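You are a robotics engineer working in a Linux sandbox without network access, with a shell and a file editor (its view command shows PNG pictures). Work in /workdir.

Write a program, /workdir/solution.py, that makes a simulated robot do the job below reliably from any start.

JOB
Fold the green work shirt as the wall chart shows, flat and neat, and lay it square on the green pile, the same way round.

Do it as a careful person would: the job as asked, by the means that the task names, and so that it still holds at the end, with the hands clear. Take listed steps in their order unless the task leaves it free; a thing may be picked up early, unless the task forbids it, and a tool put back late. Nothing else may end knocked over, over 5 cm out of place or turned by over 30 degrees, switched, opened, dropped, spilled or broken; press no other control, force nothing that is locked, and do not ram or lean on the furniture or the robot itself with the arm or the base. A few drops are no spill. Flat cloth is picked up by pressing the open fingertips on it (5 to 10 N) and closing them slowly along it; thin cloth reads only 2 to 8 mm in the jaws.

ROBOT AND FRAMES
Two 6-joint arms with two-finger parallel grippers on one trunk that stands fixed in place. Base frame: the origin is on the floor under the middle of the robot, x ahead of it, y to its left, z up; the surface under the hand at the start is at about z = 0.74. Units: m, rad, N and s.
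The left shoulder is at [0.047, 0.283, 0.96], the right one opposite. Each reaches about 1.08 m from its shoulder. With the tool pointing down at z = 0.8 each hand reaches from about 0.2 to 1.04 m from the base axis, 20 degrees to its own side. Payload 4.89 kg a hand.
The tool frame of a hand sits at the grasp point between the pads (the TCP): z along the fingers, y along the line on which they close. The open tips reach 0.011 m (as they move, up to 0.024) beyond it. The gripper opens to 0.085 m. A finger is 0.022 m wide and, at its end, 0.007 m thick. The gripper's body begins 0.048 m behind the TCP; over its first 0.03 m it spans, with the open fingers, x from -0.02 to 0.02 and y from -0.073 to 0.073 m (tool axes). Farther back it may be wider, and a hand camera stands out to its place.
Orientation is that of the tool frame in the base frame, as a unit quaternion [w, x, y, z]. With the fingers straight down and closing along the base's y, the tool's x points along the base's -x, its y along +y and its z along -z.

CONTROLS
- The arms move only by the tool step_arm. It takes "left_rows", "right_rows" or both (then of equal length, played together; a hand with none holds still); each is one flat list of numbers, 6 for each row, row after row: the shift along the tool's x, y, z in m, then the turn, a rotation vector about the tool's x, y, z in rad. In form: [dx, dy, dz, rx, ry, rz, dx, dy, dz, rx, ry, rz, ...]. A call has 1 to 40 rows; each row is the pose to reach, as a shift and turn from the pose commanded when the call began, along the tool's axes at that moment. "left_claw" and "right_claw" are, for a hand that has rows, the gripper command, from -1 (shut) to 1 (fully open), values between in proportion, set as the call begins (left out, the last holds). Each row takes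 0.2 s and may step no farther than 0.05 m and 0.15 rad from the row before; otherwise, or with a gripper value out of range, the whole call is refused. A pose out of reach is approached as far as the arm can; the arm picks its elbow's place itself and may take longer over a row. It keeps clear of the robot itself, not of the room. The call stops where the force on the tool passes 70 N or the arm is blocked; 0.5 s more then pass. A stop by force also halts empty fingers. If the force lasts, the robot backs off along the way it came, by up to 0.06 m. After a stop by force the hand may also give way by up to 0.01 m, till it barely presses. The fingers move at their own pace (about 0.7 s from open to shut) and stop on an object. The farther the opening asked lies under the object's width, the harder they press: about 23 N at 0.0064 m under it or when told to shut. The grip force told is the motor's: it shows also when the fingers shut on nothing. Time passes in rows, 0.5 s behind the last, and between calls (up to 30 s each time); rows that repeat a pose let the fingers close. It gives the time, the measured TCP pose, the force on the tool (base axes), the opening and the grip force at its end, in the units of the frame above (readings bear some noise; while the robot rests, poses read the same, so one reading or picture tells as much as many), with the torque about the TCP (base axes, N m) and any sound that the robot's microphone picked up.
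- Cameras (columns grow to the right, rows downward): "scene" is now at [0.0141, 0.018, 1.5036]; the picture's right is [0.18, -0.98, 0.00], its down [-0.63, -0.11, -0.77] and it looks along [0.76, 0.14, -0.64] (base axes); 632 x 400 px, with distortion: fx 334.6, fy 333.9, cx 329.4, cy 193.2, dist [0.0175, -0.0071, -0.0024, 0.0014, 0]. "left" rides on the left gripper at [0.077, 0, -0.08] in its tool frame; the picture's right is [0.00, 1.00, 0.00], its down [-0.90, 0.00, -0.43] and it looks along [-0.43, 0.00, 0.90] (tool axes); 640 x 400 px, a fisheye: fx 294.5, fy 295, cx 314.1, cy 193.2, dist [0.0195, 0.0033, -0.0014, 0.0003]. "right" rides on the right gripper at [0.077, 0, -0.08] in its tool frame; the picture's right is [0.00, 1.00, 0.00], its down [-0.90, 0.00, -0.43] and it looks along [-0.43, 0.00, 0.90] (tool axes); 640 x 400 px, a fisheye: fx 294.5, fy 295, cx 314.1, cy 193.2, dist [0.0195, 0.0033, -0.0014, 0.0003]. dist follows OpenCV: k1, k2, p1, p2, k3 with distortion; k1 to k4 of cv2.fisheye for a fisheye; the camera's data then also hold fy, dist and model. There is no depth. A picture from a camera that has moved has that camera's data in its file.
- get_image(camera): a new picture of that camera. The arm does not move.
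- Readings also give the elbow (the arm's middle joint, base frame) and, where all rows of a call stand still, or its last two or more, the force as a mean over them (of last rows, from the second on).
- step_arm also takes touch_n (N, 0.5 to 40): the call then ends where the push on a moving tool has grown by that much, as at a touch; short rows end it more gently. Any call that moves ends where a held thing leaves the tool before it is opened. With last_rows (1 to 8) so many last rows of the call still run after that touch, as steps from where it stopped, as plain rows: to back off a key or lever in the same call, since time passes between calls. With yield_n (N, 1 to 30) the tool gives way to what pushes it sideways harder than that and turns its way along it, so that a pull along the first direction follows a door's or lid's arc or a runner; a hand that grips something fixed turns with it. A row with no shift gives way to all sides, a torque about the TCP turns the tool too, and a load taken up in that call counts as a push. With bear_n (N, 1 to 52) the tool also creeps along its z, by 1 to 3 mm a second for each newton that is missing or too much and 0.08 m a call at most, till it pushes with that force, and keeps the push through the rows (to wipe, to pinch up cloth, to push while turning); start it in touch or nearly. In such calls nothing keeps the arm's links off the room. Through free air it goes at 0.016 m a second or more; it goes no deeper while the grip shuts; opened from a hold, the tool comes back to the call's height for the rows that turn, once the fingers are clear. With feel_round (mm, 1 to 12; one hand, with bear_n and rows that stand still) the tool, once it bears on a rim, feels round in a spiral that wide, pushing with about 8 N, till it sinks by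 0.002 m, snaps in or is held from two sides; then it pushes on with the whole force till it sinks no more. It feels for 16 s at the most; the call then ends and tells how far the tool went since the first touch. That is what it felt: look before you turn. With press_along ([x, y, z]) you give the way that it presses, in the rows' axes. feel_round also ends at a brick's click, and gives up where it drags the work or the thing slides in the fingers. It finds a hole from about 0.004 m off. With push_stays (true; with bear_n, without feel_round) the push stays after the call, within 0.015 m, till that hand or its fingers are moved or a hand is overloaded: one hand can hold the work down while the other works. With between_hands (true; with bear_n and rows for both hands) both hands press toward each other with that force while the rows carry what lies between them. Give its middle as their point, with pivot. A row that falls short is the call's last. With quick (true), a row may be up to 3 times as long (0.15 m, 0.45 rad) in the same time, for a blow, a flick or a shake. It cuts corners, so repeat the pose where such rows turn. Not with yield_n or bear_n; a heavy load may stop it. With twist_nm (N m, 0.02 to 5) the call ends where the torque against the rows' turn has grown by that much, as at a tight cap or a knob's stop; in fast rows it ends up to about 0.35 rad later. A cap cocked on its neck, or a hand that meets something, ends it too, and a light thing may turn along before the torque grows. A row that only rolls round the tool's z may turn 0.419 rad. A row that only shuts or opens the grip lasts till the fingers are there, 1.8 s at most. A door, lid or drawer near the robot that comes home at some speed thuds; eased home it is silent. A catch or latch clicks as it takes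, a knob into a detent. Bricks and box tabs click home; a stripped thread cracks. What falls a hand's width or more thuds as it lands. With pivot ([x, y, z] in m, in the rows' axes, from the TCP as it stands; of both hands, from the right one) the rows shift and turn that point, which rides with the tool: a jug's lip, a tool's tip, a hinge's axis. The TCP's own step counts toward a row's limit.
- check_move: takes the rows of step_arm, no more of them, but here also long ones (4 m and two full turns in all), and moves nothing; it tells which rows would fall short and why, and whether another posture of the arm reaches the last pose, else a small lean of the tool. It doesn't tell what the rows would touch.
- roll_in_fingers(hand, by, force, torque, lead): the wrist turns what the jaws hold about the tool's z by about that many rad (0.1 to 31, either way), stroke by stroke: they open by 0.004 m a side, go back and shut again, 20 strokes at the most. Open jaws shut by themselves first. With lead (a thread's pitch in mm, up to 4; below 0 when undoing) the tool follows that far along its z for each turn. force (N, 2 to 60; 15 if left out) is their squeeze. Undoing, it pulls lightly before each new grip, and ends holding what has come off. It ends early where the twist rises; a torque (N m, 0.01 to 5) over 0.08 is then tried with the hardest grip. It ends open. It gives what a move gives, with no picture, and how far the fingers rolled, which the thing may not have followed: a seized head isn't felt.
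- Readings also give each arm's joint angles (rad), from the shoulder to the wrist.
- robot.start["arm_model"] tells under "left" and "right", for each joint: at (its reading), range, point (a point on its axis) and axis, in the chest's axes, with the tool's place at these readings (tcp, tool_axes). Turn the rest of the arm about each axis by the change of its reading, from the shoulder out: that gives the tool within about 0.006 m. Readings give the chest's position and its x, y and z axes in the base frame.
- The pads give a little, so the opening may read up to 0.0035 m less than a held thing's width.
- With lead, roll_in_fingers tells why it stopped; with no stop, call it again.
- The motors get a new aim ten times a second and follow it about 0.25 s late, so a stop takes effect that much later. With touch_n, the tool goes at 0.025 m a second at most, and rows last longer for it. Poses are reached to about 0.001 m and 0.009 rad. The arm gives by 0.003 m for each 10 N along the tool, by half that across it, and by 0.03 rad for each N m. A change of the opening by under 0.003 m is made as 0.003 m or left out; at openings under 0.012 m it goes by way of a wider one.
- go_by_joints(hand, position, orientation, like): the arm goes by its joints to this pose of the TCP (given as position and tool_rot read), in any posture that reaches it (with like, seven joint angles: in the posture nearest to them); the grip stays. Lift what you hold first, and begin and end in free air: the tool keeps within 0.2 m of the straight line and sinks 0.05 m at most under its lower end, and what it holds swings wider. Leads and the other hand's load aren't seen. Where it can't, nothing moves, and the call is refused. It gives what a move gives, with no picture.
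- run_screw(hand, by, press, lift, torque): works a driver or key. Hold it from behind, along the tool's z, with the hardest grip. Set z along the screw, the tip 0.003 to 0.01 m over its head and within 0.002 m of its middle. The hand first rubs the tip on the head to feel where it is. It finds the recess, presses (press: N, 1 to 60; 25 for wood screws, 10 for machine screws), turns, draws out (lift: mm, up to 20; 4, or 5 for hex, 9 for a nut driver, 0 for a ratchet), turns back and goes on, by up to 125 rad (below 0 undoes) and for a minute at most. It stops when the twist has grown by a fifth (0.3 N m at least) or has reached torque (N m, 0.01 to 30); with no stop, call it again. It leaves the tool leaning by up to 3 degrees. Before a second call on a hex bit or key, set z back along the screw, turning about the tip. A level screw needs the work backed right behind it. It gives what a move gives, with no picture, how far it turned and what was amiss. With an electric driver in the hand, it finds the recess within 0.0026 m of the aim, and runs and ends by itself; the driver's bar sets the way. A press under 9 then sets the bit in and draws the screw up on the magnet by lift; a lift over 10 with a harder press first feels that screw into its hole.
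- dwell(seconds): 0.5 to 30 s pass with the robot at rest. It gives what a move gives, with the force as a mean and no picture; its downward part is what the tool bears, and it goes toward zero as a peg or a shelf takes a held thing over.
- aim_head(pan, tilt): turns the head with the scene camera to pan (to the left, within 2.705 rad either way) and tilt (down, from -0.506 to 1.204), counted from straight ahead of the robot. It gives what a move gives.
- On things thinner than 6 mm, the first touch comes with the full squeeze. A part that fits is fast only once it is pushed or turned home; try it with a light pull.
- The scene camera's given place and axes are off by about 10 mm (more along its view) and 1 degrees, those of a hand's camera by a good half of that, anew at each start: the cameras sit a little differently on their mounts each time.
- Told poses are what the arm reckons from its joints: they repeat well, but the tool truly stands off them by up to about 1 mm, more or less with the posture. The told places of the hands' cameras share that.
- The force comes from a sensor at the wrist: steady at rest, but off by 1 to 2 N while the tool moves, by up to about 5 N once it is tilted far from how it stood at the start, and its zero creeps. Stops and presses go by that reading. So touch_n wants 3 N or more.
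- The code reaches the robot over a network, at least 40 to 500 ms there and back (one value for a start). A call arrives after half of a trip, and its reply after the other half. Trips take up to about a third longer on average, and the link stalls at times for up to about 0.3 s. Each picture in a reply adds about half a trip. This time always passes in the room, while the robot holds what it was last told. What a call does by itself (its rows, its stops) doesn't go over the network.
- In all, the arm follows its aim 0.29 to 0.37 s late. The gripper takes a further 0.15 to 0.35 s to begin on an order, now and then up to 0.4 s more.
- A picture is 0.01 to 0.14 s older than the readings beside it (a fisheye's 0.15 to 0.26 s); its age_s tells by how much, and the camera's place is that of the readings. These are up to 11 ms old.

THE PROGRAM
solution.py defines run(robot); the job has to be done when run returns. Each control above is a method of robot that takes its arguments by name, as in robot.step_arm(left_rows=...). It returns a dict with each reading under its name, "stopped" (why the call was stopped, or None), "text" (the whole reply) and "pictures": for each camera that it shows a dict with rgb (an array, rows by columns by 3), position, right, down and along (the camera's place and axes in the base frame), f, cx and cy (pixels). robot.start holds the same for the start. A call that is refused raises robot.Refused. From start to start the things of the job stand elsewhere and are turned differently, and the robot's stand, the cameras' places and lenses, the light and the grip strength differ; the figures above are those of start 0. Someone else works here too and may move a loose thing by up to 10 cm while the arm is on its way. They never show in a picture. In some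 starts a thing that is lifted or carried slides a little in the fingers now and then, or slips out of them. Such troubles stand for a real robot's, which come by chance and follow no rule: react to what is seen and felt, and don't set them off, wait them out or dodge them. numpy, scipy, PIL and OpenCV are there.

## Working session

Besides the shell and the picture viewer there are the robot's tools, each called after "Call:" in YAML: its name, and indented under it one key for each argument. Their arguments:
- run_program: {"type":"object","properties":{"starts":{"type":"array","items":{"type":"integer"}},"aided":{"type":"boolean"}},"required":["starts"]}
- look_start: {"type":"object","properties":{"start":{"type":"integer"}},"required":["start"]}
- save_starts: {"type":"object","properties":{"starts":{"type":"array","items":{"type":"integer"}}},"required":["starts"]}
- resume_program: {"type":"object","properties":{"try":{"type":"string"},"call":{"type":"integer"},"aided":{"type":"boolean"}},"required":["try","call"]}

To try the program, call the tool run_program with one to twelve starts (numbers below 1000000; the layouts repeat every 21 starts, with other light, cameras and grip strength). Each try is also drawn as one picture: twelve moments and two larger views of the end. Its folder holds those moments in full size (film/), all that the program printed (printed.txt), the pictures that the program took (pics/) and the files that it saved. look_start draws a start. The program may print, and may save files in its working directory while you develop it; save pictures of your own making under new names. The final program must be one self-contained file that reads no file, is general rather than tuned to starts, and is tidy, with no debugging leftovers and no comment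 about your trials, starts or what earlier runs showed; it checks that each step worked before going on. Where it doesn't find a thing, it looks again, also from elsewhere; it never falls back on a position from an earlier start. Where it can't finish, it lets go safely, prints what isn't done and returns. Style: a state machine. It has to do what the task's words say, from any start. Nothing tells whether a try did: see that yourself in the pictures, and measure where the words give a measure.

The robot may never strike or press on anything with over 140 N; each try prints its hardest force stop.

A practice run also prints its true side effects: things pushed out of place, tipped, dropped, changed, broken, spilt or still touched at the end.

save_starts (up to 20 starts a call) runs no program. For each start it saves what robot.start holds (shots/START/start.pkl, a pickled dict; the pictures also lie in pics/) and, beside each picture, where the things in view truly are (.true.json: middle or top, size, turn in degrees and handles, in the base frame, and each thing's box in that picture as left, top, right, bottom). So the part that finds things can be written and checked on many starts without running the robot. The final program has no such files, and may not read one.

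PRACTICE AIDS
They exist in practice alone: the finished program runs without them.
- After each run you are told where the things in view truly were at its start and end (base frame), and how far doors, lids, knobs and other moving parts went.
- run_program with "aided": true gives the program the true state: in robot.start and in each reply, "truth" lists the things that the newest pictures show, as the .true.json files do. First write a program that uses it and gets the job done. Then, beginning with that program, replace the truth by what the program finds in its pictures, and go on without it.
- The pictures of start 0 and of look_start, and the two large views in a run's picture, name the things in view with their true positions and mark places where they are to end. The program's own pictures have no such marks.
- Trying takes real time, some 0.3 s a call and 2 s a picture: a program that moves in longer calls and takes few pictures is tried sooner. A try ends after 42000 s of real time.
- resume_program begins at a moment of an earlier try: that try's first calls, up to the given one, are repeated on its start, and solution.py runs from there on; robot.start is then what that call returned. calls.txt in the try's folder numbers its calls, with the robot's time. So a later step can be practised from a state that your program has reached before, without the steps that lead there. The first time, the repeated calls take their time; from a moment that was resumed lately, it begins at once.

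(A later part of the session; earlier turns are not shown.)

```bash
cd /workdir; ls; wc -l src/*.py; cat build.sh; cat src/s1_geom.py
```

```text
build.sh
built.py
dev
pics
runs
shots
sim
solution.py
src
start0
  162 src/s1_geom.py
  366 src/s2_vision.py
  218 src/s3_motion.py
  529 src/s4_states.py
 1275 total
#!/bin/bash
# build.sh [debug]
cd /workdir; cat src/s1_geom.py src/s2_vision.py src/s3_motion.py src/s4_states.py > /workdir/built.py
if [ "$1" = debug ]; then cat built.py src/s9_debug.py > solution.py; elif [ "$1" = final ]; then cp built.py solution.py; fi
"""Fold the green work shirt as the wall chart shows and lay it square on the green pile."""
import itertools
from collections import Counter

import cv2
import numpy as np
from scipy.optimize import least_squares, nnls
from scipy.spatial.transform import Rotation

LEFT, RIGHT = 'left', 'right'
HANDS = (LEFT, RIGHT)
SIDE = {LEFT: 1.0, RIGHT: -1.0}
OTHER = {LEFT: RIGHT, RIGHT: LEFT}
TABLE = 0.74

# The shirt, measured from its hem and its middle line, and its folded size.
HALF_HEM, PRINT_AT, SHOULDER_AT, COLLAR_AT = 0.2375, 0.479, 0.63, 0.665
FOLDED_WIDTH, FOLDED_LENGTH, COLLAR_TO_FOLD = 0.286, 0.357, 0.076


class Trouble(Exception):
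    """A move or a grip did not come out as it should."""


class Unlike(Exception):
    """The shirt does not lie as the next step needs it."""


def expect(condition, otherwise):
    if not condition:
        raise Unlike(otherwise)


# ---------------------------------------------------------------- geometry

def vec(*values):
    return np.array(values, float)


def norm(v):
    return float(np.linalg.norm(v))


def unit(v):
    return np.asarray(v, float) / (norm(v) + 1e-12)


def heading(angle):
    return vec(np.cos(angle), np.sin(angle))


def angle_of(v):
    return float(np.arctan2(v[1], v[0]))


def left_of(v):
    return vec(-v[1], v[0])


def wrap(angle, period=2 * np.pi):
    return (angle + period / 2) % period - period / 2


def above(xy, height):
    """The point that lies a given height over a place on the table."""
    return vec(xy[0], xy[1], TABLE + height)


def turn(rotation_vector):
    return Rotation.from_rotvec(rotation_vector).as_matrix()


def turn_between(a, b):
    return Rotation.from_matrix(a.T @ b).as_rotvec()


def tool_frame(yaw, lean=(0.0, 0.0)):
    """Fingers down, turned by yaw, then leant so that they point along the level vector lean (rad)."""
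    lean = np.asarray(lean, float)
    axis = np.stack([lean[..., 1], -lean[..., 0], 0 * lean[..., 0]], -1)
    c, s = np.cos(yaw), np.sin(yaw)
    return turn(axis) @ np.array([[-c, -s, 0], [-s, c, 0], [0, 0, -1]])


# ---------------------------------------------------------------- the arms

UPPER_ARM, FOREARM, WRIST, TOOL, WRIST_OFFSET = 0.425, 0.392, 0.100, 0.242, 0.134
FINGERTIP = 0.023
STRETCH = 0.806
BALL_RADII = vec(0.06, 0.06, 0.065, 0.065, 0.05, 0.045, 0.045, 0.05, 0.05, 0.05, 0.05,
                 0.05, 0.045, 0.042, 0.04, 0.024, 0.024, 0.027, 0.012)


def arm_base(hand):
    return vec(0.06, 0.42 * SIDE[hand], 0.96)


def span(hand, point):
    """Level distance of a point from the arm's base."""
    return norm(np.asarray(point)[:2] - arm_base(hand)[:2])


def farthest_x(hand, y, radius):
    """The largest x at this y that lies within a radius of the arm's base."""
    base = arm_base(hand)
    return base[0] + np.sqrt(max(radius ** 2 - (y - base[1]) ** 2, 0.0))


def arm_shape(hand, tip, frames):
    """For several tool frames at one fingertip place: balls that cover the arm, its stretch and two wrist angles."""
    s, base, up = SIDE[hand], arm_base(hand), vec(0, 0, 1)
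    x, y, z = frames[:, :, 0], frames[:, :, 1], frames[:, :, 2]
    position = tip - FINGERTIP * z
    hub = position - TOOL * z
    w = hub - base
    r = np.sqrt(np.maximum(w[:, 0] ** 2 + w[:, 1] ** 2 - WRIST_OFFSET ** 2, 1e-6))
    azimuth = np.arctan2(w[:, 1], w[:, 0]) + s * np.arctan2(WRIST_OFFSET, r)
    out = np.stack([np.cos(azimuth), np.sin(azimuth), 0 * r], 1)
    inner = s * np.stack([out[:, 1], -out[:, 0], 0 * r], 1)
    pitch = np.arctan2((z * out).sum(1), -z[:, 2])
    link = out * np.cos(pitch)[:, None] + up * np.sin(pitch)[:, None]
    a, b = r - WRIST * np.cos(pitch), w[:, 2] - WRIST * np.sin(pitch)
    stretch = np.hypot(a, b)
    bend = np.arccos(np.clip((stretch ** 2 - UPPER_ARM ** 2 - FOREARM ** 2) / (2 * UPPER_ARM * FOREARM), -1, 1))
    lift = np.arctan2(a, b) - np.arctan2(FOREARM * np.sin(bend), UPPER_ARM + FOREARM * np.cos(bend))
    elbow = base + UPPER_ARM * (out * np.sin(lift)[:, None] + up * np.cos(lift)[:, None])
    knuckle = hub - WRIST * link
    wrist = knuckle - WRIST_OFFSET * inner
    sideways = (z * inner).sum(1)
    roll = np.arctan2(-(x * np.cross(z, link)).sum(1), -(x * link).sum(1))
    balls = [base + 0.137 * inner + t * (elbow - base) for t in (0.3, 0.65, 1)]
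    balls += [elbow + t * (wrist - elbow) for t in (0, 0.25, 0.5, 0.75, 1)]
    balls += [(wrist + knuckle) / 2, knuckle, hub - 0.02 * z, hub + 0.04 * z]
    balls += [position - d * z for d in (0.15, 0.11, 0.075)]
    balls += [position - 0.055 * z + d * y for d in (-0.04, 0.04)]
    balls += [position + 0.085 * x - 0.09 * z, position - 0.01 * z]
    return np.stack(balls, 1), stretch, sideways, roll


class Room:
    """The table's edges, the walls and the strip that is free to work on."""

    def __init__(self):
        self.front, self.back, self.wall = 0.0, 2.0, -2.0
        self.left, self.right, self.tall = 2.0, -2.0, 2.0
        self.pile = None

    def ground(self, point, margin=0.035):
        """Height over the table of what lies at or close to a place."""
        return self.pile.gear.height if self.pile.covers(point[:2], margin) else 0.0

    def clearance(self, points):
        """Distance of points from the table, what stands on it, the walls and the robot's own stand."""
        x, y, z = points[..., 0], points[..., 1], points[..., 2]
        floor = TABLE + 0.025 * (y > self.left - 0.02)
        if self.pile:
            floor = floor + self.pile.gear.height * self.pile.covers(points[..., :2], 0.02)
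        sign = np.stack([self.tall - y, self.front + 0.4 - x, z - TABLE - 0.23])
        stand = np.stack([x - 0.17, z - 0.8])
        return np.min([z - floor, self.back - x, y - self.wall, np.hypot(x, y) - 0.1,
                       np.linalg.norm(np.maximum(sign, 0), axis=0),
                       np.linalg.norm(np.maximum(stand, 0), axis=0)], axis=0)
```

```bash
cd /workdir; cat src/s3_motion.py
```

```text
# ---------------------------------------------------------------- motion

PINCH_OPENING = 0.045
CLOTH_STIFFNESS = 330.0
LEANS = np.array([(0.0, 0.0)] + [size * heading(a) for size in np.arange(0.12, 1.5, 0.12)
                                 for a in np.linspace(0, 2 * np.pi, 8 + 2 * int(size * 14), endpoint=False)])


class Aim:
    """Where the fingertips go, the hand's yaw, the lean wished for, and whether the tips must be level."""

    def __init__(self, position, yaw, lean=(0.0, 0.0), level=False):
        self.position, self.yaw, self.lean, self.level = np.asarray(position, float), yaw, vec(*lean), level

    def turned(self, angle):
        return Aim(self.position, self.yaw + angle, self.lean, self.level)

    def shifted(self, x, y, z):
        return Aim(self.position + [x, y, z], self.yaw, self.lean, self.level)


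class Arms:
    """Plans and plays the moves of both arms, clear of the room and of each other.

    A stop is a dict with an Aim for each hand that moves. While a hand holds cloth, the half turns
    chosen at its pinch are added to the yaw of its aims.
    """

    def __init__(self, robot, room):
        self.robot, self.room, self.state = robot, room, dict(robot.start)
        self.position, self.lean = {}, {}
        self.yaw, self.half_turns = dict.fromkeys(HANDS, 0.0), dict.fromkeys(HANDS, 0.0)
        self.shut, self.strokes = set(), {}
        for hand in HANDS:
            self.read_pose(hand, with_turn=True)

    def measured(self, hand):
        w, x, y, z = self.state[hand + '_tool_rot']
        frame = Rotation.from_quat([x, y, z, w]).as_matrix()
        return self.state[hand + '_position'] + FINGERTIP * frame[:, 2], frame

    def read_pose(self, hand, with_turn=False):
        self.position[hand], frame = self.measured(hand)
        if with_turn:
            lean = self.lean[hand] = unit(frame[:2, 2]) * np.arccos(np.clip(-frame[2, 2], -1, 1))
            self.yaw[hand] += wrap(angle_of(-(turn([-lean[1], lean[0], 0]) @ frame)[:, 0]) - self.yaw[hand])

    def frame(self, hand):
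        return tool_frame(self.yaw[hand], self.lean[hand])

    def place(self, hand):
        return self.position[hand][:2]

    def height(self, hand):
        return self.position[hand][2] - TABLE

    def here(self, hand):
        return Aim(self.position[hand], self.yaw[hand] - self.half_turns[hand], self.lean[hand])

    def holds(self, hand):
        return hand in self.shut and 0.0008 < self.state[hand + '_gripper_width'] < 0.03

    def balls(self, hand):
        return arm_shape(hand, self.position[hand], self.frame(hand)[None])[0][0]

    def best_lean(self, hand, aim, others=None, previous=None):
        """The lean that suits an aim best: (lean, the arm's balls, shortfall in m, cost)."""
        if aim.level:
            leans = np.arange(-1.0, 1.01, 0.05)[:, None] * heading(aim.yaw)
        else:
            leans = np.vstack([LEANS, aim.lean])
        balls, stretch, sideways, roll = arm_shape(hand, aim.position, tool_frame(aim.yaw, leans))
        gap = (self.room.clearance(balls[:, :-1]) - BALL_RADII[:-1]).min(1)
        roll += 2 * np.pi * np.round((angle_of(aim.position - arm_base(hand)) - aim.yaw - roll) / (2 * np.pi))
        short = np.maximum(stretch - STRETCH, 0) * 3 + np.maximum(0.27 - stretch, 0) + np.maximum(-gap, 0)
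        short += 0.2 * np.maximum(abs(sideways) - 0.88, 0) + 0.1 * np.maximum(abs(roll) - 2.98, 0)
        crowding = np.maximum(0.015 - gap, 0)
        if others is not None:
            squares = (balls ** 2).sum(2)[:, :, None] + (others ** 2).sum(1) - 2 * balls @ others.T
            apart = (np.sqrt(np.maximum(squares, 0)) - BALL_RADII[:, None] - BALL_RADII).min((1, 2))
            short += np.maximum(0.015 - apart, 0)
            crowding += 0.5 * np.maximum(0.05 - apart, 0)
        cost = 200 * short + 12 * crowding + 8 * np.maximum(stretch - 0.78, 0) + ((leans - aim.lean) ** 2).sum(1)
        if previous is not None:
            cost += 0.3 * ((leans - previous) ** 2).sum(1)
        best = np.argmin(cost)
        return leans[best], balls[best], short[best], cost[best]

    def settle(self, stop, previous=None):
        """Leans for the hands at one stop: (leans, shortfall, cost)."""
        balls = {hand: None if hand in stop else self.balls(hand) for hand in HANDS}
        found = {}
        for hand in (list(stop) * 2)[:2 * len(stop) - 1]:
            found[hand] = self.best_lean(hand, stop[hand], balls[OTHER[hand]], previous and previous[hand])
            balls[hand] = found[hand][1]
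        return ({hand: f[0] for hand, f in found.items()},
                sum(f[2] for f in found.values()), sum(f[3] for f in found.values()))

    def choose_half_turns(self, stops):
        """Half a turn makes no difference to a pinch: (cost, shortfall at the pinch, half turns that suit best)."""
        choices = []
        for hand, first in stops[0].items():
            scored = []
            for extra in np.pi * np.arange(-3, 4):
                if abs(first.yaw + extra - angle_of(first.position - arm_base(hand))) < 3.3:
                    cost = sum(self.best_lean(hand, stop[hand].turned(extra))[3] for stop in stops)
                    scored.append((cost + 0.04 * abs(first.yaw + extra - self.yaw[hand]), extra))
            choices.append(sorted(scored)[:2])
        results = []
        for choice in itertools.product(*choices):
            extras = {**self.half_turns, **{hand: extra for hand, (_, extra) in zip(stops[0], choice)}}
            settled = [self.settle({hand: aim.turned(extras[hand]) for hand, aim in stop.items()}) for stop in stops]
            turning = sum(abs(aim.yaw + extras[hand] - self.yaw[hand]) for hand, aim in stops[0].items())
            results.append((sum(s[2] for s in settled) + 0.04 * turning, settled[0][1], extras))
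        return min(results, key=lambda result: result[0])

    def move(self, stops, speed=0.5, wait=0, rest=0, opening=None):
        """Take the hands through the stops together, with still rows before (wait) and after (rest)."""
        hands = list(stops[0])
        track = {hand: [(self.position[hand], self.yaw[hand], self.lean[hand])] * (1 + wait) for hand in hands}
        for stop in stops:
            stop = {hand: stop[hand].turned(self.half_turns[hand]) for hand in hands}
            begin = {hand: track[hand][-1] for hand in hands}
            legs = int(np.ceil(max(max(norm(stop[hand].position - begin[hand][0]) / 0.2,
                                       abs(stop[hand].yaw - begin[hand][1]), 0.01) for hand in hands)))
            for leg in range(1, legs + 1):
                t = leg / legs
                now = {hand: Aim(begin[hand][0] * (1 - t) + aim.position * t, begin[hand][1] * (1 - t) + aim.yaw * t,
                                 aim.lean * t, aim.level and leg == legs) for hand, aim in stop.items()}
                last = {hand: track[hand][-1] for hand in hands}
                leans = self.settle(now, {hand: last[hand][2] for hand in hands})[0]
                ends = {hand: (now[hand].position, now[hand].yaw, leans[hand]) for hand in hands}
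                rows = max(max(norm(ends[hand][0] - last[hand][0]) / (0.2 * speed),
                               np.hypot(ends[hand][1] - last[hand][1], norm(ends[hand][2] - last[hand][2])) / 0.33)
                           for hand in hands)
                rows = max(1, int(np.ceil(rows - 0.03)))
                for hand in hands:
                    track[hand] += [tuple(a + (b - a) * row / rows for a, b in zip(last[hand], ends[hand]))
                                    for row in range(1, rows + 1)]
        track = {hand: track[hand][1:] + track[hand][-1:] * rest for hand in hands}
        for first in range(0, len(track[hands[0]]), 40):
            self.play({hand: poses[first:first + 40] for hand, poses in track.items()}, opening)
        if rest:
            for hand in hands:
                self.read_pose(hand)

    def play(self, track, opening=None, **feel):
        """One call: rows for a track of poses. With a stop by feel, the hands must not turn in it."""
        call = dict(feel)
        for hand, poses in track.items():
            start = self.frame(hand)
            origin = self.position[hand] - FINGERTIP * start[:, 2]
            frames = [tool_frame(yaw, lean) for _, yaw, lean in poses]
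            rows = np.array([np.r_[start.T @ (pose[0] - FINGERTIP * frame[:, 2] - origin), turn_between(start, frame)]
                             for pose, frame in zip(poses, frames)])
            steps = np.diff(np.vstack([np.zeros(6), rows]), axis=0).reshape(-1, 2, 3)
            if (np.linalg.norm(steps, axis=2) > [0.049, 0.148]).any():
                call['quick'] = True
            call[hand + '_rows'] = rows.ravel().tolist()
            if hand in self.shut:
                call[hand + '_claw'] = -1.0
            elif opening:
                call[hand + '_claw'] = float(np.clip(opening / 0.0425 - 1, -1, 1))
        self.state.update(self.robot.step_arm(**call))
        trouble = None if feel else self.state['stopped']
        for hand, poses in track.items():
            self.position[hand], self.yaw[hand], self.lean[hand] = poses[-1]
            if not feel and not trouble and norm(self.measured(hand)[0] - self.position[hand]) > 0.025:
                trouble = f'the {hand} hand fell short of its aim'
        for hand in track:
            if feel or trouble:
                self.read_pose(hand, with_turn=bool(trouble))
        empty = [hand for hand in self.shut if not self.holds(hand)]
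        if empty or trouble:
            raise Trouble(f'the {empty[0]} hand is empty' if empty else trouble)

    def pinch(self, spots, later=(), opening=PINCH_OPENING):
        """Press the open fingertips on the cloth at these aims and shut them; later are the stops to come."""
        spots = {hand: Aim(aim.position, aim.yaw, aim.lean, level=True) for hand, aim in spots.items()}
        _, short, half_turns = self.choose_half_turns([spots, *later])
        if short > 0.02:
            raise Unlike('the cloth is out of reach')
        self.half_turns = half_turns
        self.move([{hand: aim.shifted(0, 0, rise) for hand, aim in spots.items()} for rise in (0.11, 0.03, 0.007)],
                  speed=0.55, opening=opening)
        self.shut.update(spots)
        self.play({hand: [(self.position[hand], self.yaw[hand], self.lean[hand])] for hand in spots}, bear_n=6.5)

    def let_go(self, hands, then=()):
        """Open these hands, make the stroke that smooths what they held, lift them and go on to further stops."""
        self.shut.difference_update(hands)
        self.half_turns.update(dict.fromkeys(hands, 0.0))
        strokes = {hand: self.strokes.pop(hand, -0.03 * self.frame(hand)[:, 2]) for hand in hands}
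        down = {hand: self.here(hand).shifted(0, 0, min(stroke[2], 0)) for hand, stroke in strokes.items()}
        clear = {hand: self.here(hand).shifted(*stroke) for hand, stroke in strokes.items()}
        self.move([down, clear, {hand: aim.shifted(0, 0, 0.09) for hand, aim in clear.items()}, *then],
                  wait=3, rest=2 * bool(then), opening=PINCH_OPENING)

    def tension(self):
        """The pull between the hands (N) and their distance."""
        line = self.position[LEFT] - self.position[RIGHT]
        forces = vec(*self.state['right_wrist_force']) - self.state['left_wrist_force']
        return float(forces @ unit(line)) / 2, norm(line)

    def stretch(self, most):
        """Part the hands till the cloth between them is taut; gives the distance at which it barely is."""
        for _ in range(3):
            pull, distance = self.tension()
            if pull > 2.0 or distance > most - 0.004:
                break
            way = unit(self.position[LEFT] - self.position[RIGHT])
            steps = np.linspace(0, (most - distance) / 2, 6)[1:]
            self.play({hand: [(self.position[hand] + SIDE[hand] * step * way, self.yaw[hand], self.lean[hand])
                              for step in steps] for hand in HANDS}, touch_n=3.5)
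        pull, distance = self.tension()
        return distance - max(pull - 1.2, 0.0) / CLOTH_STIFFNESS
```

```bash
cd /workdir; sed -n 1,330p src/s4_states.py
```

```text
# ---------------------------------------------------------------- ways of the hands

QUARTER = np.pi / 2
CORNER_INSET, EDGE_INSET = 0.021, 0.018
LAY_SPEED = 0.25
NEAREST_X = 0.3
FLAP = HALF_HEM - FOLDED_WIDTH / 2
GYRATION = 0.125


def vantage(hand, target, yaw=0.0, height=0.42):
    """An aim from which the hand's camera has a place in the middle of its clear field."""
    base, front = arm_base(hand)[:2], heading(yaw)
    place = base + unit(target - base) * np.clip(span(hand, target), 0.4, 0.76)
    ahead, aside = np.arctan(vec((target - place) @ front + 0.077, (target - place) @ left_of(front)) / (height + 0.1))
    return Aim(above(place, height), yaw, (ahead - 0.21) * front + aside / 2 * left_of(front))


def spot(point, inward, inset, height=0.003, near=0.0, lean=0.0):
    """A pinch at an inset from a tip or an edge, closing across the way into the cloth."""
    return Aim(above(point + inset * inward, height), near + wrap(angle_of(inward) - near), lean * inward)


class Hold:
    """Both hands on one edge of the cloth, the left one higher by rise. Its angle points from right to left."""

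    def __init__(self, room, width, left_twist, right_twist, rise=0.0):
        self.room, self.width, self.twist = room, width, {LEFT: left_twist, RIGHT: right_twist}
        self.rise = {LEFT: rise, RIGHT: 0.0}

    def at(self, middle, height, angle=QUARTER, lean=(0.0, 0.0)):
        half = np.sqrt(self.width ** 2 - self.rise[LEFT] ** 2) / 2 * heading(angle)
        places = {hand: middle + SIDE[hand] * half for hand in HANDS}
        return {hand: Aim(above(place, max(height + self.rise[hand], self.room.ground(place) + 0.022)),
                          angle + self.twist[hand], lean) for hand, place in places.items()}

    def lay(self, end, way, length, angle=QUARTER, floor=0.0, lean=0.0, drag=0.04, height=0.022):
        """Stops that lay a hanging sheet out along a way, trailing its lower edge by drag before it stays."""
        flat = length + 0.022 - height
        return [self.at(end - (flat + drag) * way, floor + length + 0.03, angle),
                self.at(end - (flat - 0.05) * way, floor + length - 0.03, angle),
                self.at(end - 0.4 * flat * way, floor + height + 0.44 * flat, angle),
                self.at(end - 0.05 * way, floor + height + 0.04, angle, -0.7 * lean * way),
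                self.at(end, floor + height, angle, -lean * way)]


def fold_arc(room, grip, way, travel, end_height, lean, twist=0.0, steps=6):
    """Aims that carry a pinched edge over a fold, a given distance along a way."""
    aims = []
    for share in np.linspace(0, 1, steps + 1)[1:]:
        place = grip.position[:2] + way * travel / 2 * (1 - np.cos(np.pi * share))
        height = max(room.ground(place) + end_height, 0.38 * travel * np.sin(np.pi * share))
        aims.append(Aim(above(place, height), grip.yaw + twist * min(2 * share, 1),
                        grip.lean * (1 - share) - lean * way * share ** 1.5))
    return aims


def as_stops(paths):
    return [dict(zip(paths, aims)) for aims in zip(*paths.values())]


def pulled(box, corner, shift):
    """Where a flat thing ends up that is pulled over the ground by one point."""
    arm, middle, angle = box.local(corner), box.middle, box.angle
    for step in range(1, 21):
        r = arm[0] * heading(angle) + arm[1] * left_of(heading(angle))
        angle += left_of(r) @ shift / 20 / (GYRATION ** 2 + r @ r)
        middle = corner + shift * step / 20 - arm[0] * heading(angle) - arm[1] * left_of(heading(angle))
    return Box(middle, angle, box.length, box.width)


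def offset(box, goal):
    """The greatest distance of a box's corner from its place in the goal, along either edge."""
    placed = Box(goal.middle, goal.angle, box.length, box.width)
    return float(abs(goal.local(box.corners()) - goal.local(placed.corners())).max())


def next_pull(box, goal):
    """The first of at most two pulls at corners that bring a box to its goal: (corner's signs, shift)."""
    wanted = np.r_[box.local(goal.middle), 0.16 * wrap(goal.angle - box.angle)]
    half = vec(box.length, box.width) / 2 - 0.02
    corners = [vec(a, b) for a in (-1, 1) for b in (-1, 1)]
    plans = []
    for chosen in [*itertools.combinations(corners, 1), *itertools.combinations(corners, 2)]:
        forces = [(signs, unit(signs * share)) for signs in chosen for share in ((1, 0.1), (0.1, 1))]
        spins = [left_of(signs * half) @ force / GYRATION ** 2 for signs, force in forces]
        effects = np.array([[*force, 0.16 * spin] for (_, force), spin in zip(forces, spins)]).T
        amounts, miss = nnls(effects, wanted)
        shifts = np.array([amount * (force + spin * left_of(signs * half))
                           for amount, (signs, force), spin in zip(amounts, forces, spins)]).reshape(-1, 2, 2).sum(1)
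        lengths = np.linalg.norm(shifts, axis=1)
        plans.append((miss + 0.15 * lengths.sum() + 0.005 * len(chosen), chosen[lengths.argmax()], shifts[lengths.argmax()]))
    _, signs, shift = min(plans, key=lambda plan: plan[0])
    return signs, shift[0] * box.along + shift[1] * box.across


# ---------------------------------------------------------------- the job

class Job:
    """The state machine. Each state is a method that returns the next one, or None when all is done."""

    def __init__(self, robot):
        self.robot, self.room, self.eyes = robot, Room(), Eyes(robot)
        self.arms = Arms(robot, self.room)
        self.shirt_at, self.packet, self.gear_at = None, None, None
        self.shape, self.corner_first, self.pulls, self.tries = None, True, 0, Counter()

    def run(self):
        state, failures = self.survey, 0
        while state:
            try:
                state = state()
            except (Trouble, Unlike, self.robot.Refused) as problem:
                print(f'{state.__name__}: {problem}')
                failures += 1
                if failures > MOST_FAILURES or self.arms.state['time'] > MOST_TIME or self.room.pile is None:
                    print('Not done: the shirt does not lie folded and square on the pile.')
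                    return self.give_up()
                state = self.recovery(state, problem)
        print('The shirt lies folded on the pile.')

    # -- helpers

    def look(self, targets, inward=0.0):
        """Views of a place by each of these hands, turned inward by an angle; they first let go of what they hold."""
        stop = {hand: vantage(hand, vec(*target), -SIDE[hand] * inward) for hand, target in targets.items()}
        if any(hand in self.arms.shut or self.arms.height(hand) < 0.15 for hand in stop):
            self.arms.let_go(list(stop), [stop])
        else:
            self.arms.half_turns.update(dict.fromkeys(stop, 0.0))
            self.arms.move([stop], rest=2, opening=PINCH_OPENING)
        return [self.eyes.view(hand) for hand in stop]

    def inspect(self):
        """The shirt's shape where it was last known to lie, seen by both hands."""
        shape = Shape(self.look({hand: self.shirt_at + [0.0, 0.17 * SIDE[hand]] for hand in HANDS}, QUARTER), self.room)
        self.shape, self.shirt_at = shape, shape.middle
        return shape

    def middle_of_strip(self):
        room = self.room
        return vec(max(room.front + 0.3, 0.55), np.clip(-0.06, room.right + 0.17, room.left - 0.3))

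    def hem_hold(self, width=0.42):
        return Hold(self.room, width, -0.75 * np.pi, -0.25 * np.pi)

    # -- states

    def survey(self):
        """Calibrate the hand cameras and find the table, the pile and the shirt."""
        room, views = self.room, [self.eyes.first[hand] for hand in HANDS]
        for aside in (0.0, -0.08, 0.08):
            for stop in ({LEFT: Aim((0.46, 0.24 + aside, 1.16), 0.0, (-0.22, 0.0)),
                          RIGHT: Aim((0.52, -0.3 + aside, 1.18), 0.0, (-0.05, -0.1))},
                         {LEFT: Aim((0.6, 0.2 + aside, 1.12), -1.5),
                          RIGHT: Aim((0.6, -0.26 + aside, 1.12), 1.5, (0.0, -0.15))}):
                self.arms.move([stop], rest=3)
                views += [self.eyes.view(hand) for hand in HANDS]
            if calibrate(views, self.eyes.mounts) and find_room(views, room):
                room.pile = find_pile(views, cells((room.front, room.wall), (room.back, 0.3)))
            if room.pile:
                break
        else:
            raise Unlike('the pile is not in sight')
        room.right = float(room.pile.corners()[:, 1].max())
        find_clutter(views, room)
        self.shirt_at = Shape(views, room).middle
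        self.robot.aim_head(pan=angle_of(self.middle_of_strip()), tilt=0.62)
        return self.take_heap

    def half_fold_way(self):
        """Where the left hand starts and ends laying the shirt away from the robot."""
        y = min(self.room.left - 0.09, 0.25)
        end = min(max(self.room.front + 0.08, 0.36) + 0.47, farthest_x(LEFT, y, 1.0))
        return vec(end - 0.47, y), vec(end, y)

    def half_fold_hold(self):
        hold = Hold(self.room, 0.46, -1.1 * np.pi, 0.0)
        return hold, hold.at(self.half_fold_way()[0] + [0.1, -0.27], 0.54)

    def take_heap(self):
        """The right hand takes the chest by its print, and the left hand the corner farthest from it."""
        shape = self.inspect()
        gear = shape.find_print(0.025)
        if gear is None:
            return self.toss
        tip, inward = shape.tip(lambda points: np.linalg.norm(points - gear.middle, axis=1), 0.03)
        away = unit(gear.middle - tip)
        rim = shape.tip(lambda points: points @ away)[0] - gear.middle
        chest = gear.middle + (rim / 2 if norm(rim) < 0.08 else 0.0)
        spots = {LEFT: spot(tip, inward, 0.009, 0.006, near=-1.0),
                 RIGHT: spot(chest, -away, 0.0, min(gear.height, 0.01), near=2.0)}
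        _, hang = self.half_fold_hold()
        later = [hang, self.hem_hold().at(self.middle_of_strip(), 0.7)]
        direct, self.corner_first = self.corner_first, False
        if not direct or self.arms.choose_half_turns([spots, hang])[1] > 0.01:
            self.arms.move([{LEFT: vantage(LEFT, self.half_fold_way()[0] + [0.1, 0.15])}])
            self.arms.pinch({RIGHT: spots[RIGHT]}, [{RIGHT: hang[RIGHT]}])
            return self.take_tail
        self.arms.pinch(spots, [later[0], {LEFT: later[1][LEFT], RIGHT: hang[RIGHT]}])
        return self.lay_half_folded

    def take_tail(self):
        """Hung by its chest, the shirt's lowest point is a hem corner: lay it down and take it."""
        arms, place = self.arms, self.middle_of_strip() + [0.0, 0.12]
        arms.move([{RIGHT: arms.here(RIGHT).shifted(0, 0, 0.15)}, {RIGHT: Aim(above(place, 0.68), QUARTER)}], 0.4, rest=2)
        arms.move([{RIGHT: Aim(above(place + [0, -aside], height), QUARTER)}
                   for aside, height in ((0.0, 0.6), (0.36, 0.32))], LAY_SPEED)
        shape = Shape(self.look({LEFT: place + [0.0, 0.08]}), self.room)
        tip, inward = shape.tip(lambda points: points[:, 1])
        arms.pinch({LEFT: spot(tip, inward, 0.014, 0.005, near=-QUARTER)},
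                   [self.half_fold_hold()[1], self.hem_hold().at(self.middle_of_strip(), 0.7)])
        return self.lay_half_folded

    def lay_half_folded(self):
        """Stretched from chest to hem corner the shirt hangs doubled, its other hem corner lowest."""
        arms, (hold, hang), (start, end) = self.arms, self.half_fold_hold(), self.half_fold_way()
        low = min(arms.height(hand) for hand in HANDS)
        arms.move([{hand: arms.here(hand).shifted(0, 0, max(low + 0.15 - arms.height(hand), 0)) for hand in HANDS},
                   hang], 0.4, rest=2)
        hold.width = arms.stretch(0.62) - 0.005
        expect(hold.width > 0.45, 'the left hand holds no hem corner')
        arms.move(hold.lay(end - [0.0, hold.width / 2], vec(1.0, 0.0), 0.43), LAY_SPEED)
        return self.take_second_corner

    def take_second_corner(self):
        arms, held = self.arms, self.arms.place(LEFT)
        shape = Shape(self.look({RIGHT: held + [-0.3, -0.25]}), self.room)
        tip, inward = shape.tip(lambda points: points @ heading(0.9 * np.pi))
        expect(0.28 < norm(tip - held) < 0.55, 'the second hem corner has not come out')
        arms.pinch({RIGHT: spot(tip, inward, CORNER_INSET)}, [self.hem_hold().at(self.middle_of_strip(), 0.7)])
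        return self.hang_by_hem

    def hang_by_hem(self):
        """Hung by both hem corners the shirt falls open; it is then laid chest up, hem toward the robot."""
        arms, room, hold, middle = self.arms, self.room, self.hem_hold(), self.middle_of_strip()
        line = arms.place(LEFT) - arms.place(RIGHT)
        between = (arms.place(LEFT) + arms.place(RIGHT)) / 2
        hold.width = min(hold.width, norm(line))
        lifted = hold.at((between + middle) / 2, 0.45, (angle_of(line) + QUARTER) / 2)
        hold.width = 0.42
        arms.move([{hand: arms.here(hand).shifted(0, 0, 0.15) for hand in HANDS}, lifted, hold.at(middle, 0.76)], 0.4, rest=2)
        hold.width = arms.stretch(0.5)
        expect(0.37 < hold.width < 0.49, 'the hands do not hold the two hem corners')
        expect(not self.chest_faces_robot(), 'the chest faces the robot')
        stops = hold.lay(vec(NEAREST_X, middle[1]), vec(-1.0, 0.0), COLLAR_AT, drag=0.06, height=0.14)
        arms.move(stops[:1], 0.35)
        arms.move(stops[1:], LAY_SPEED)
        return self.take_shoulder

    def chest_faces_robot(self):
        view, top = self.eyes.view('scene'), (self.arms.position[LEFT] + self.arms.position[RIGHT]) / 2
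        window = cells((-0.1, -PRINT_AT - 0.12), (0.1, -PRINT_AT + 0.08), 0.005)
        points = (top + np.dstack([0 * window[..., 0], window])).astype('f4')
        return opened(cv2.remap(view.kinds, *view.pixels(points), cv2.INTER_NEAREST) == PALE, 1).mean() > 0.04

    def side_hold(self, width=0.58):
        """The hold by a hem corner and its shoulder, and where the hands' middle ends laying the shirt."""
        end = vec(max(self.room.front + 0.05, 0.37), self.room.left - 0.04 - width / 2)
        return Hold(self.room, width, -np.pi, 0.0, FLAP - 0.01), end

    def take_shoulder(self):
        """The right hand moves from its corner to where the first side fold meets the shoulder."""
        arms, hem = self.arms, self.arms.place(LEFT)
        shape = Shape(self.look({RIGHT: hem + [0.46, -0.2]}), self.room)
        gear = shape.find_print(CLOTH_HEIGHT)
        expect(gear is not None, 'the chest does not show')
        up, left = vec(1.0, 0.0), vec(0.0, 1.0)
        collar = shape.tip(lambda points: points @ (up + 0.15 * left))[0]
        rim = shape.outline[shape.free & ((shape.outline - collar) @ left > 0.02)]
        rim = rim[abs(np.linalg.norm(rim - collar, axis=1) - COLLAR_TO_FOLD) < 0.003]
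        expect(len(rim) and norm(collar - gear.middle - [COLLAR_AT - PRINT_AT, 0.07]) < 0.06,
               'the shoulder does not lie open')
        grip = spot(rim[np.argmax(rim @ up)], -up, EDGE_INSET, near=np.pi)
        hold, end = self.side_hold()
        stops = hold.lay(end, -up, 0.5)
        arms.pinch({RIGHT: grip}, [stops[0], stops[-1]])
        return self.lay_face_down

    def lay_face_down(self):
        """Hung by hem corner and shoulder, the shirt is laid chest down, and that side is folded in."""
        arms, (hold, end) = self.arms, self.side_hold()
        line = arms.place(LEFT) - arms.place(RIGHT)
        between, angle = (arms.place(LEFT) + arms.place(RIGHT)) / 2, np.pi + wrap(angle_of(line) - np.pi)
        hold.width = min(norm(line), 0.57)
        goal = vec(self.middle_of_strip()[0] + 0.08, end[1] - 0.01)
        arms.move([hold.at(between + (goal - between) * share, height, angle + (QUARTER - angle) * share)
                   for share, height in ((0.0, 0.12), (0.25, 0.38), (0.6, 0.54), (1.0, 0.56))], 0.4, rest=2)
        hold, end = self.side_hold(arms.stretch(0.67))
        expect(0.54 < hold.width < 0.66, 'the hands do not hold hem corner and shoulder')
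        across = vec(1.0, 0.0)
        stops = hold.lay(end, -across, 0.5, drag=0.02)
        shoulder, corner = stops[-1][RIGHT], stops[-1][LEFT]
        stops += [{RIGHT: shoulder, LEFT: Aim(above(corner.position[:2] + share * (FLAP - FIRST_LOSS) * across, height),
                                              corner.yaw, -lean * across)}
                  for share, height, lean in ((0.65, 0.06, 0.4), (1.0, 0.022, 0.6))]
        arms.move(stops[:1], 0.35)
        arms.move(stops[1:], LAY_SPEED)
        self.shirt_at = end + [0.22, -0.02]
        return self.fold_second_side

    def measure_from_hem(self, shape):
        """For a shirt with its hem to the left: the near hem corner and the ways to the collar and across."""
        corner = shape.tip(lambda points: points @ vec(-1.0, 1.0))[0]
        point, up = shape.edge(corner, vec(0.0, -1.0), vec(-1.0, 0.0), 0.05, 0.5)
        across = left_of(up)
        hem = shape.profile(point, across, -up, 0.03, 0.25)
        expect(len(hem) >= 6, 'the hem is not in sight')
        return point - up * np.median(hem[:, 1]), up, across

    def fold_second_side(self):
        """The far hem corner and the far sleeve are carried over toward the robot."""
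        shape = self.inspect()
        origin, up, across = self.measure_from_hem(shape)
        corner = shape.tip(lambda points: points @ (across - up))
        sleeve = shape.tip(lambda points: points @ (across + 0.25 * up))
        expect(0.33 < (corner[0] - origin) @ across < 0.43 and 0.41 < (sleeve[0] - origin) @ across < 0.56
               and not shape.find_print(CLOTH_HEIGHT), 'the shirt does not lie face down with one side in')
        twists, lean = {LEFT: 0.0, RIGHT: 0.0}, 0.6
        if SIDE_WAY == 'twist':
            grips = {LEFT: spot(*corner, CORNER_INSET, near=-2.3), RIGHT: spot(*sleeve, CORNER_INSET, near=np.pi)}
            twists = {LEFT: wrap(angle_of(up) - grips[LEFT].yaw), RIGHT: wrap(angle_of(-up) - grips[RIGHT].yaw)}
        elif SIDE_WAY == 'lean':
            grips = {LEFT: spot(*corner, CORNER_INSET, near=-2.3, lean=0.4), RIGHT: spot(*sleeve, CORNER_INSET, near=np.pi, lean=0.5)}
            lean = 1.0
        else:
            grips = {LEFT: spot(corner[0] + 0.014 * up, -across, 0.02, near=-np.pi).turned(QUARTER),
                     RIGHT: spot(*sleeve, 0.024, near=np.pi).turned(-QUARTER)}
```

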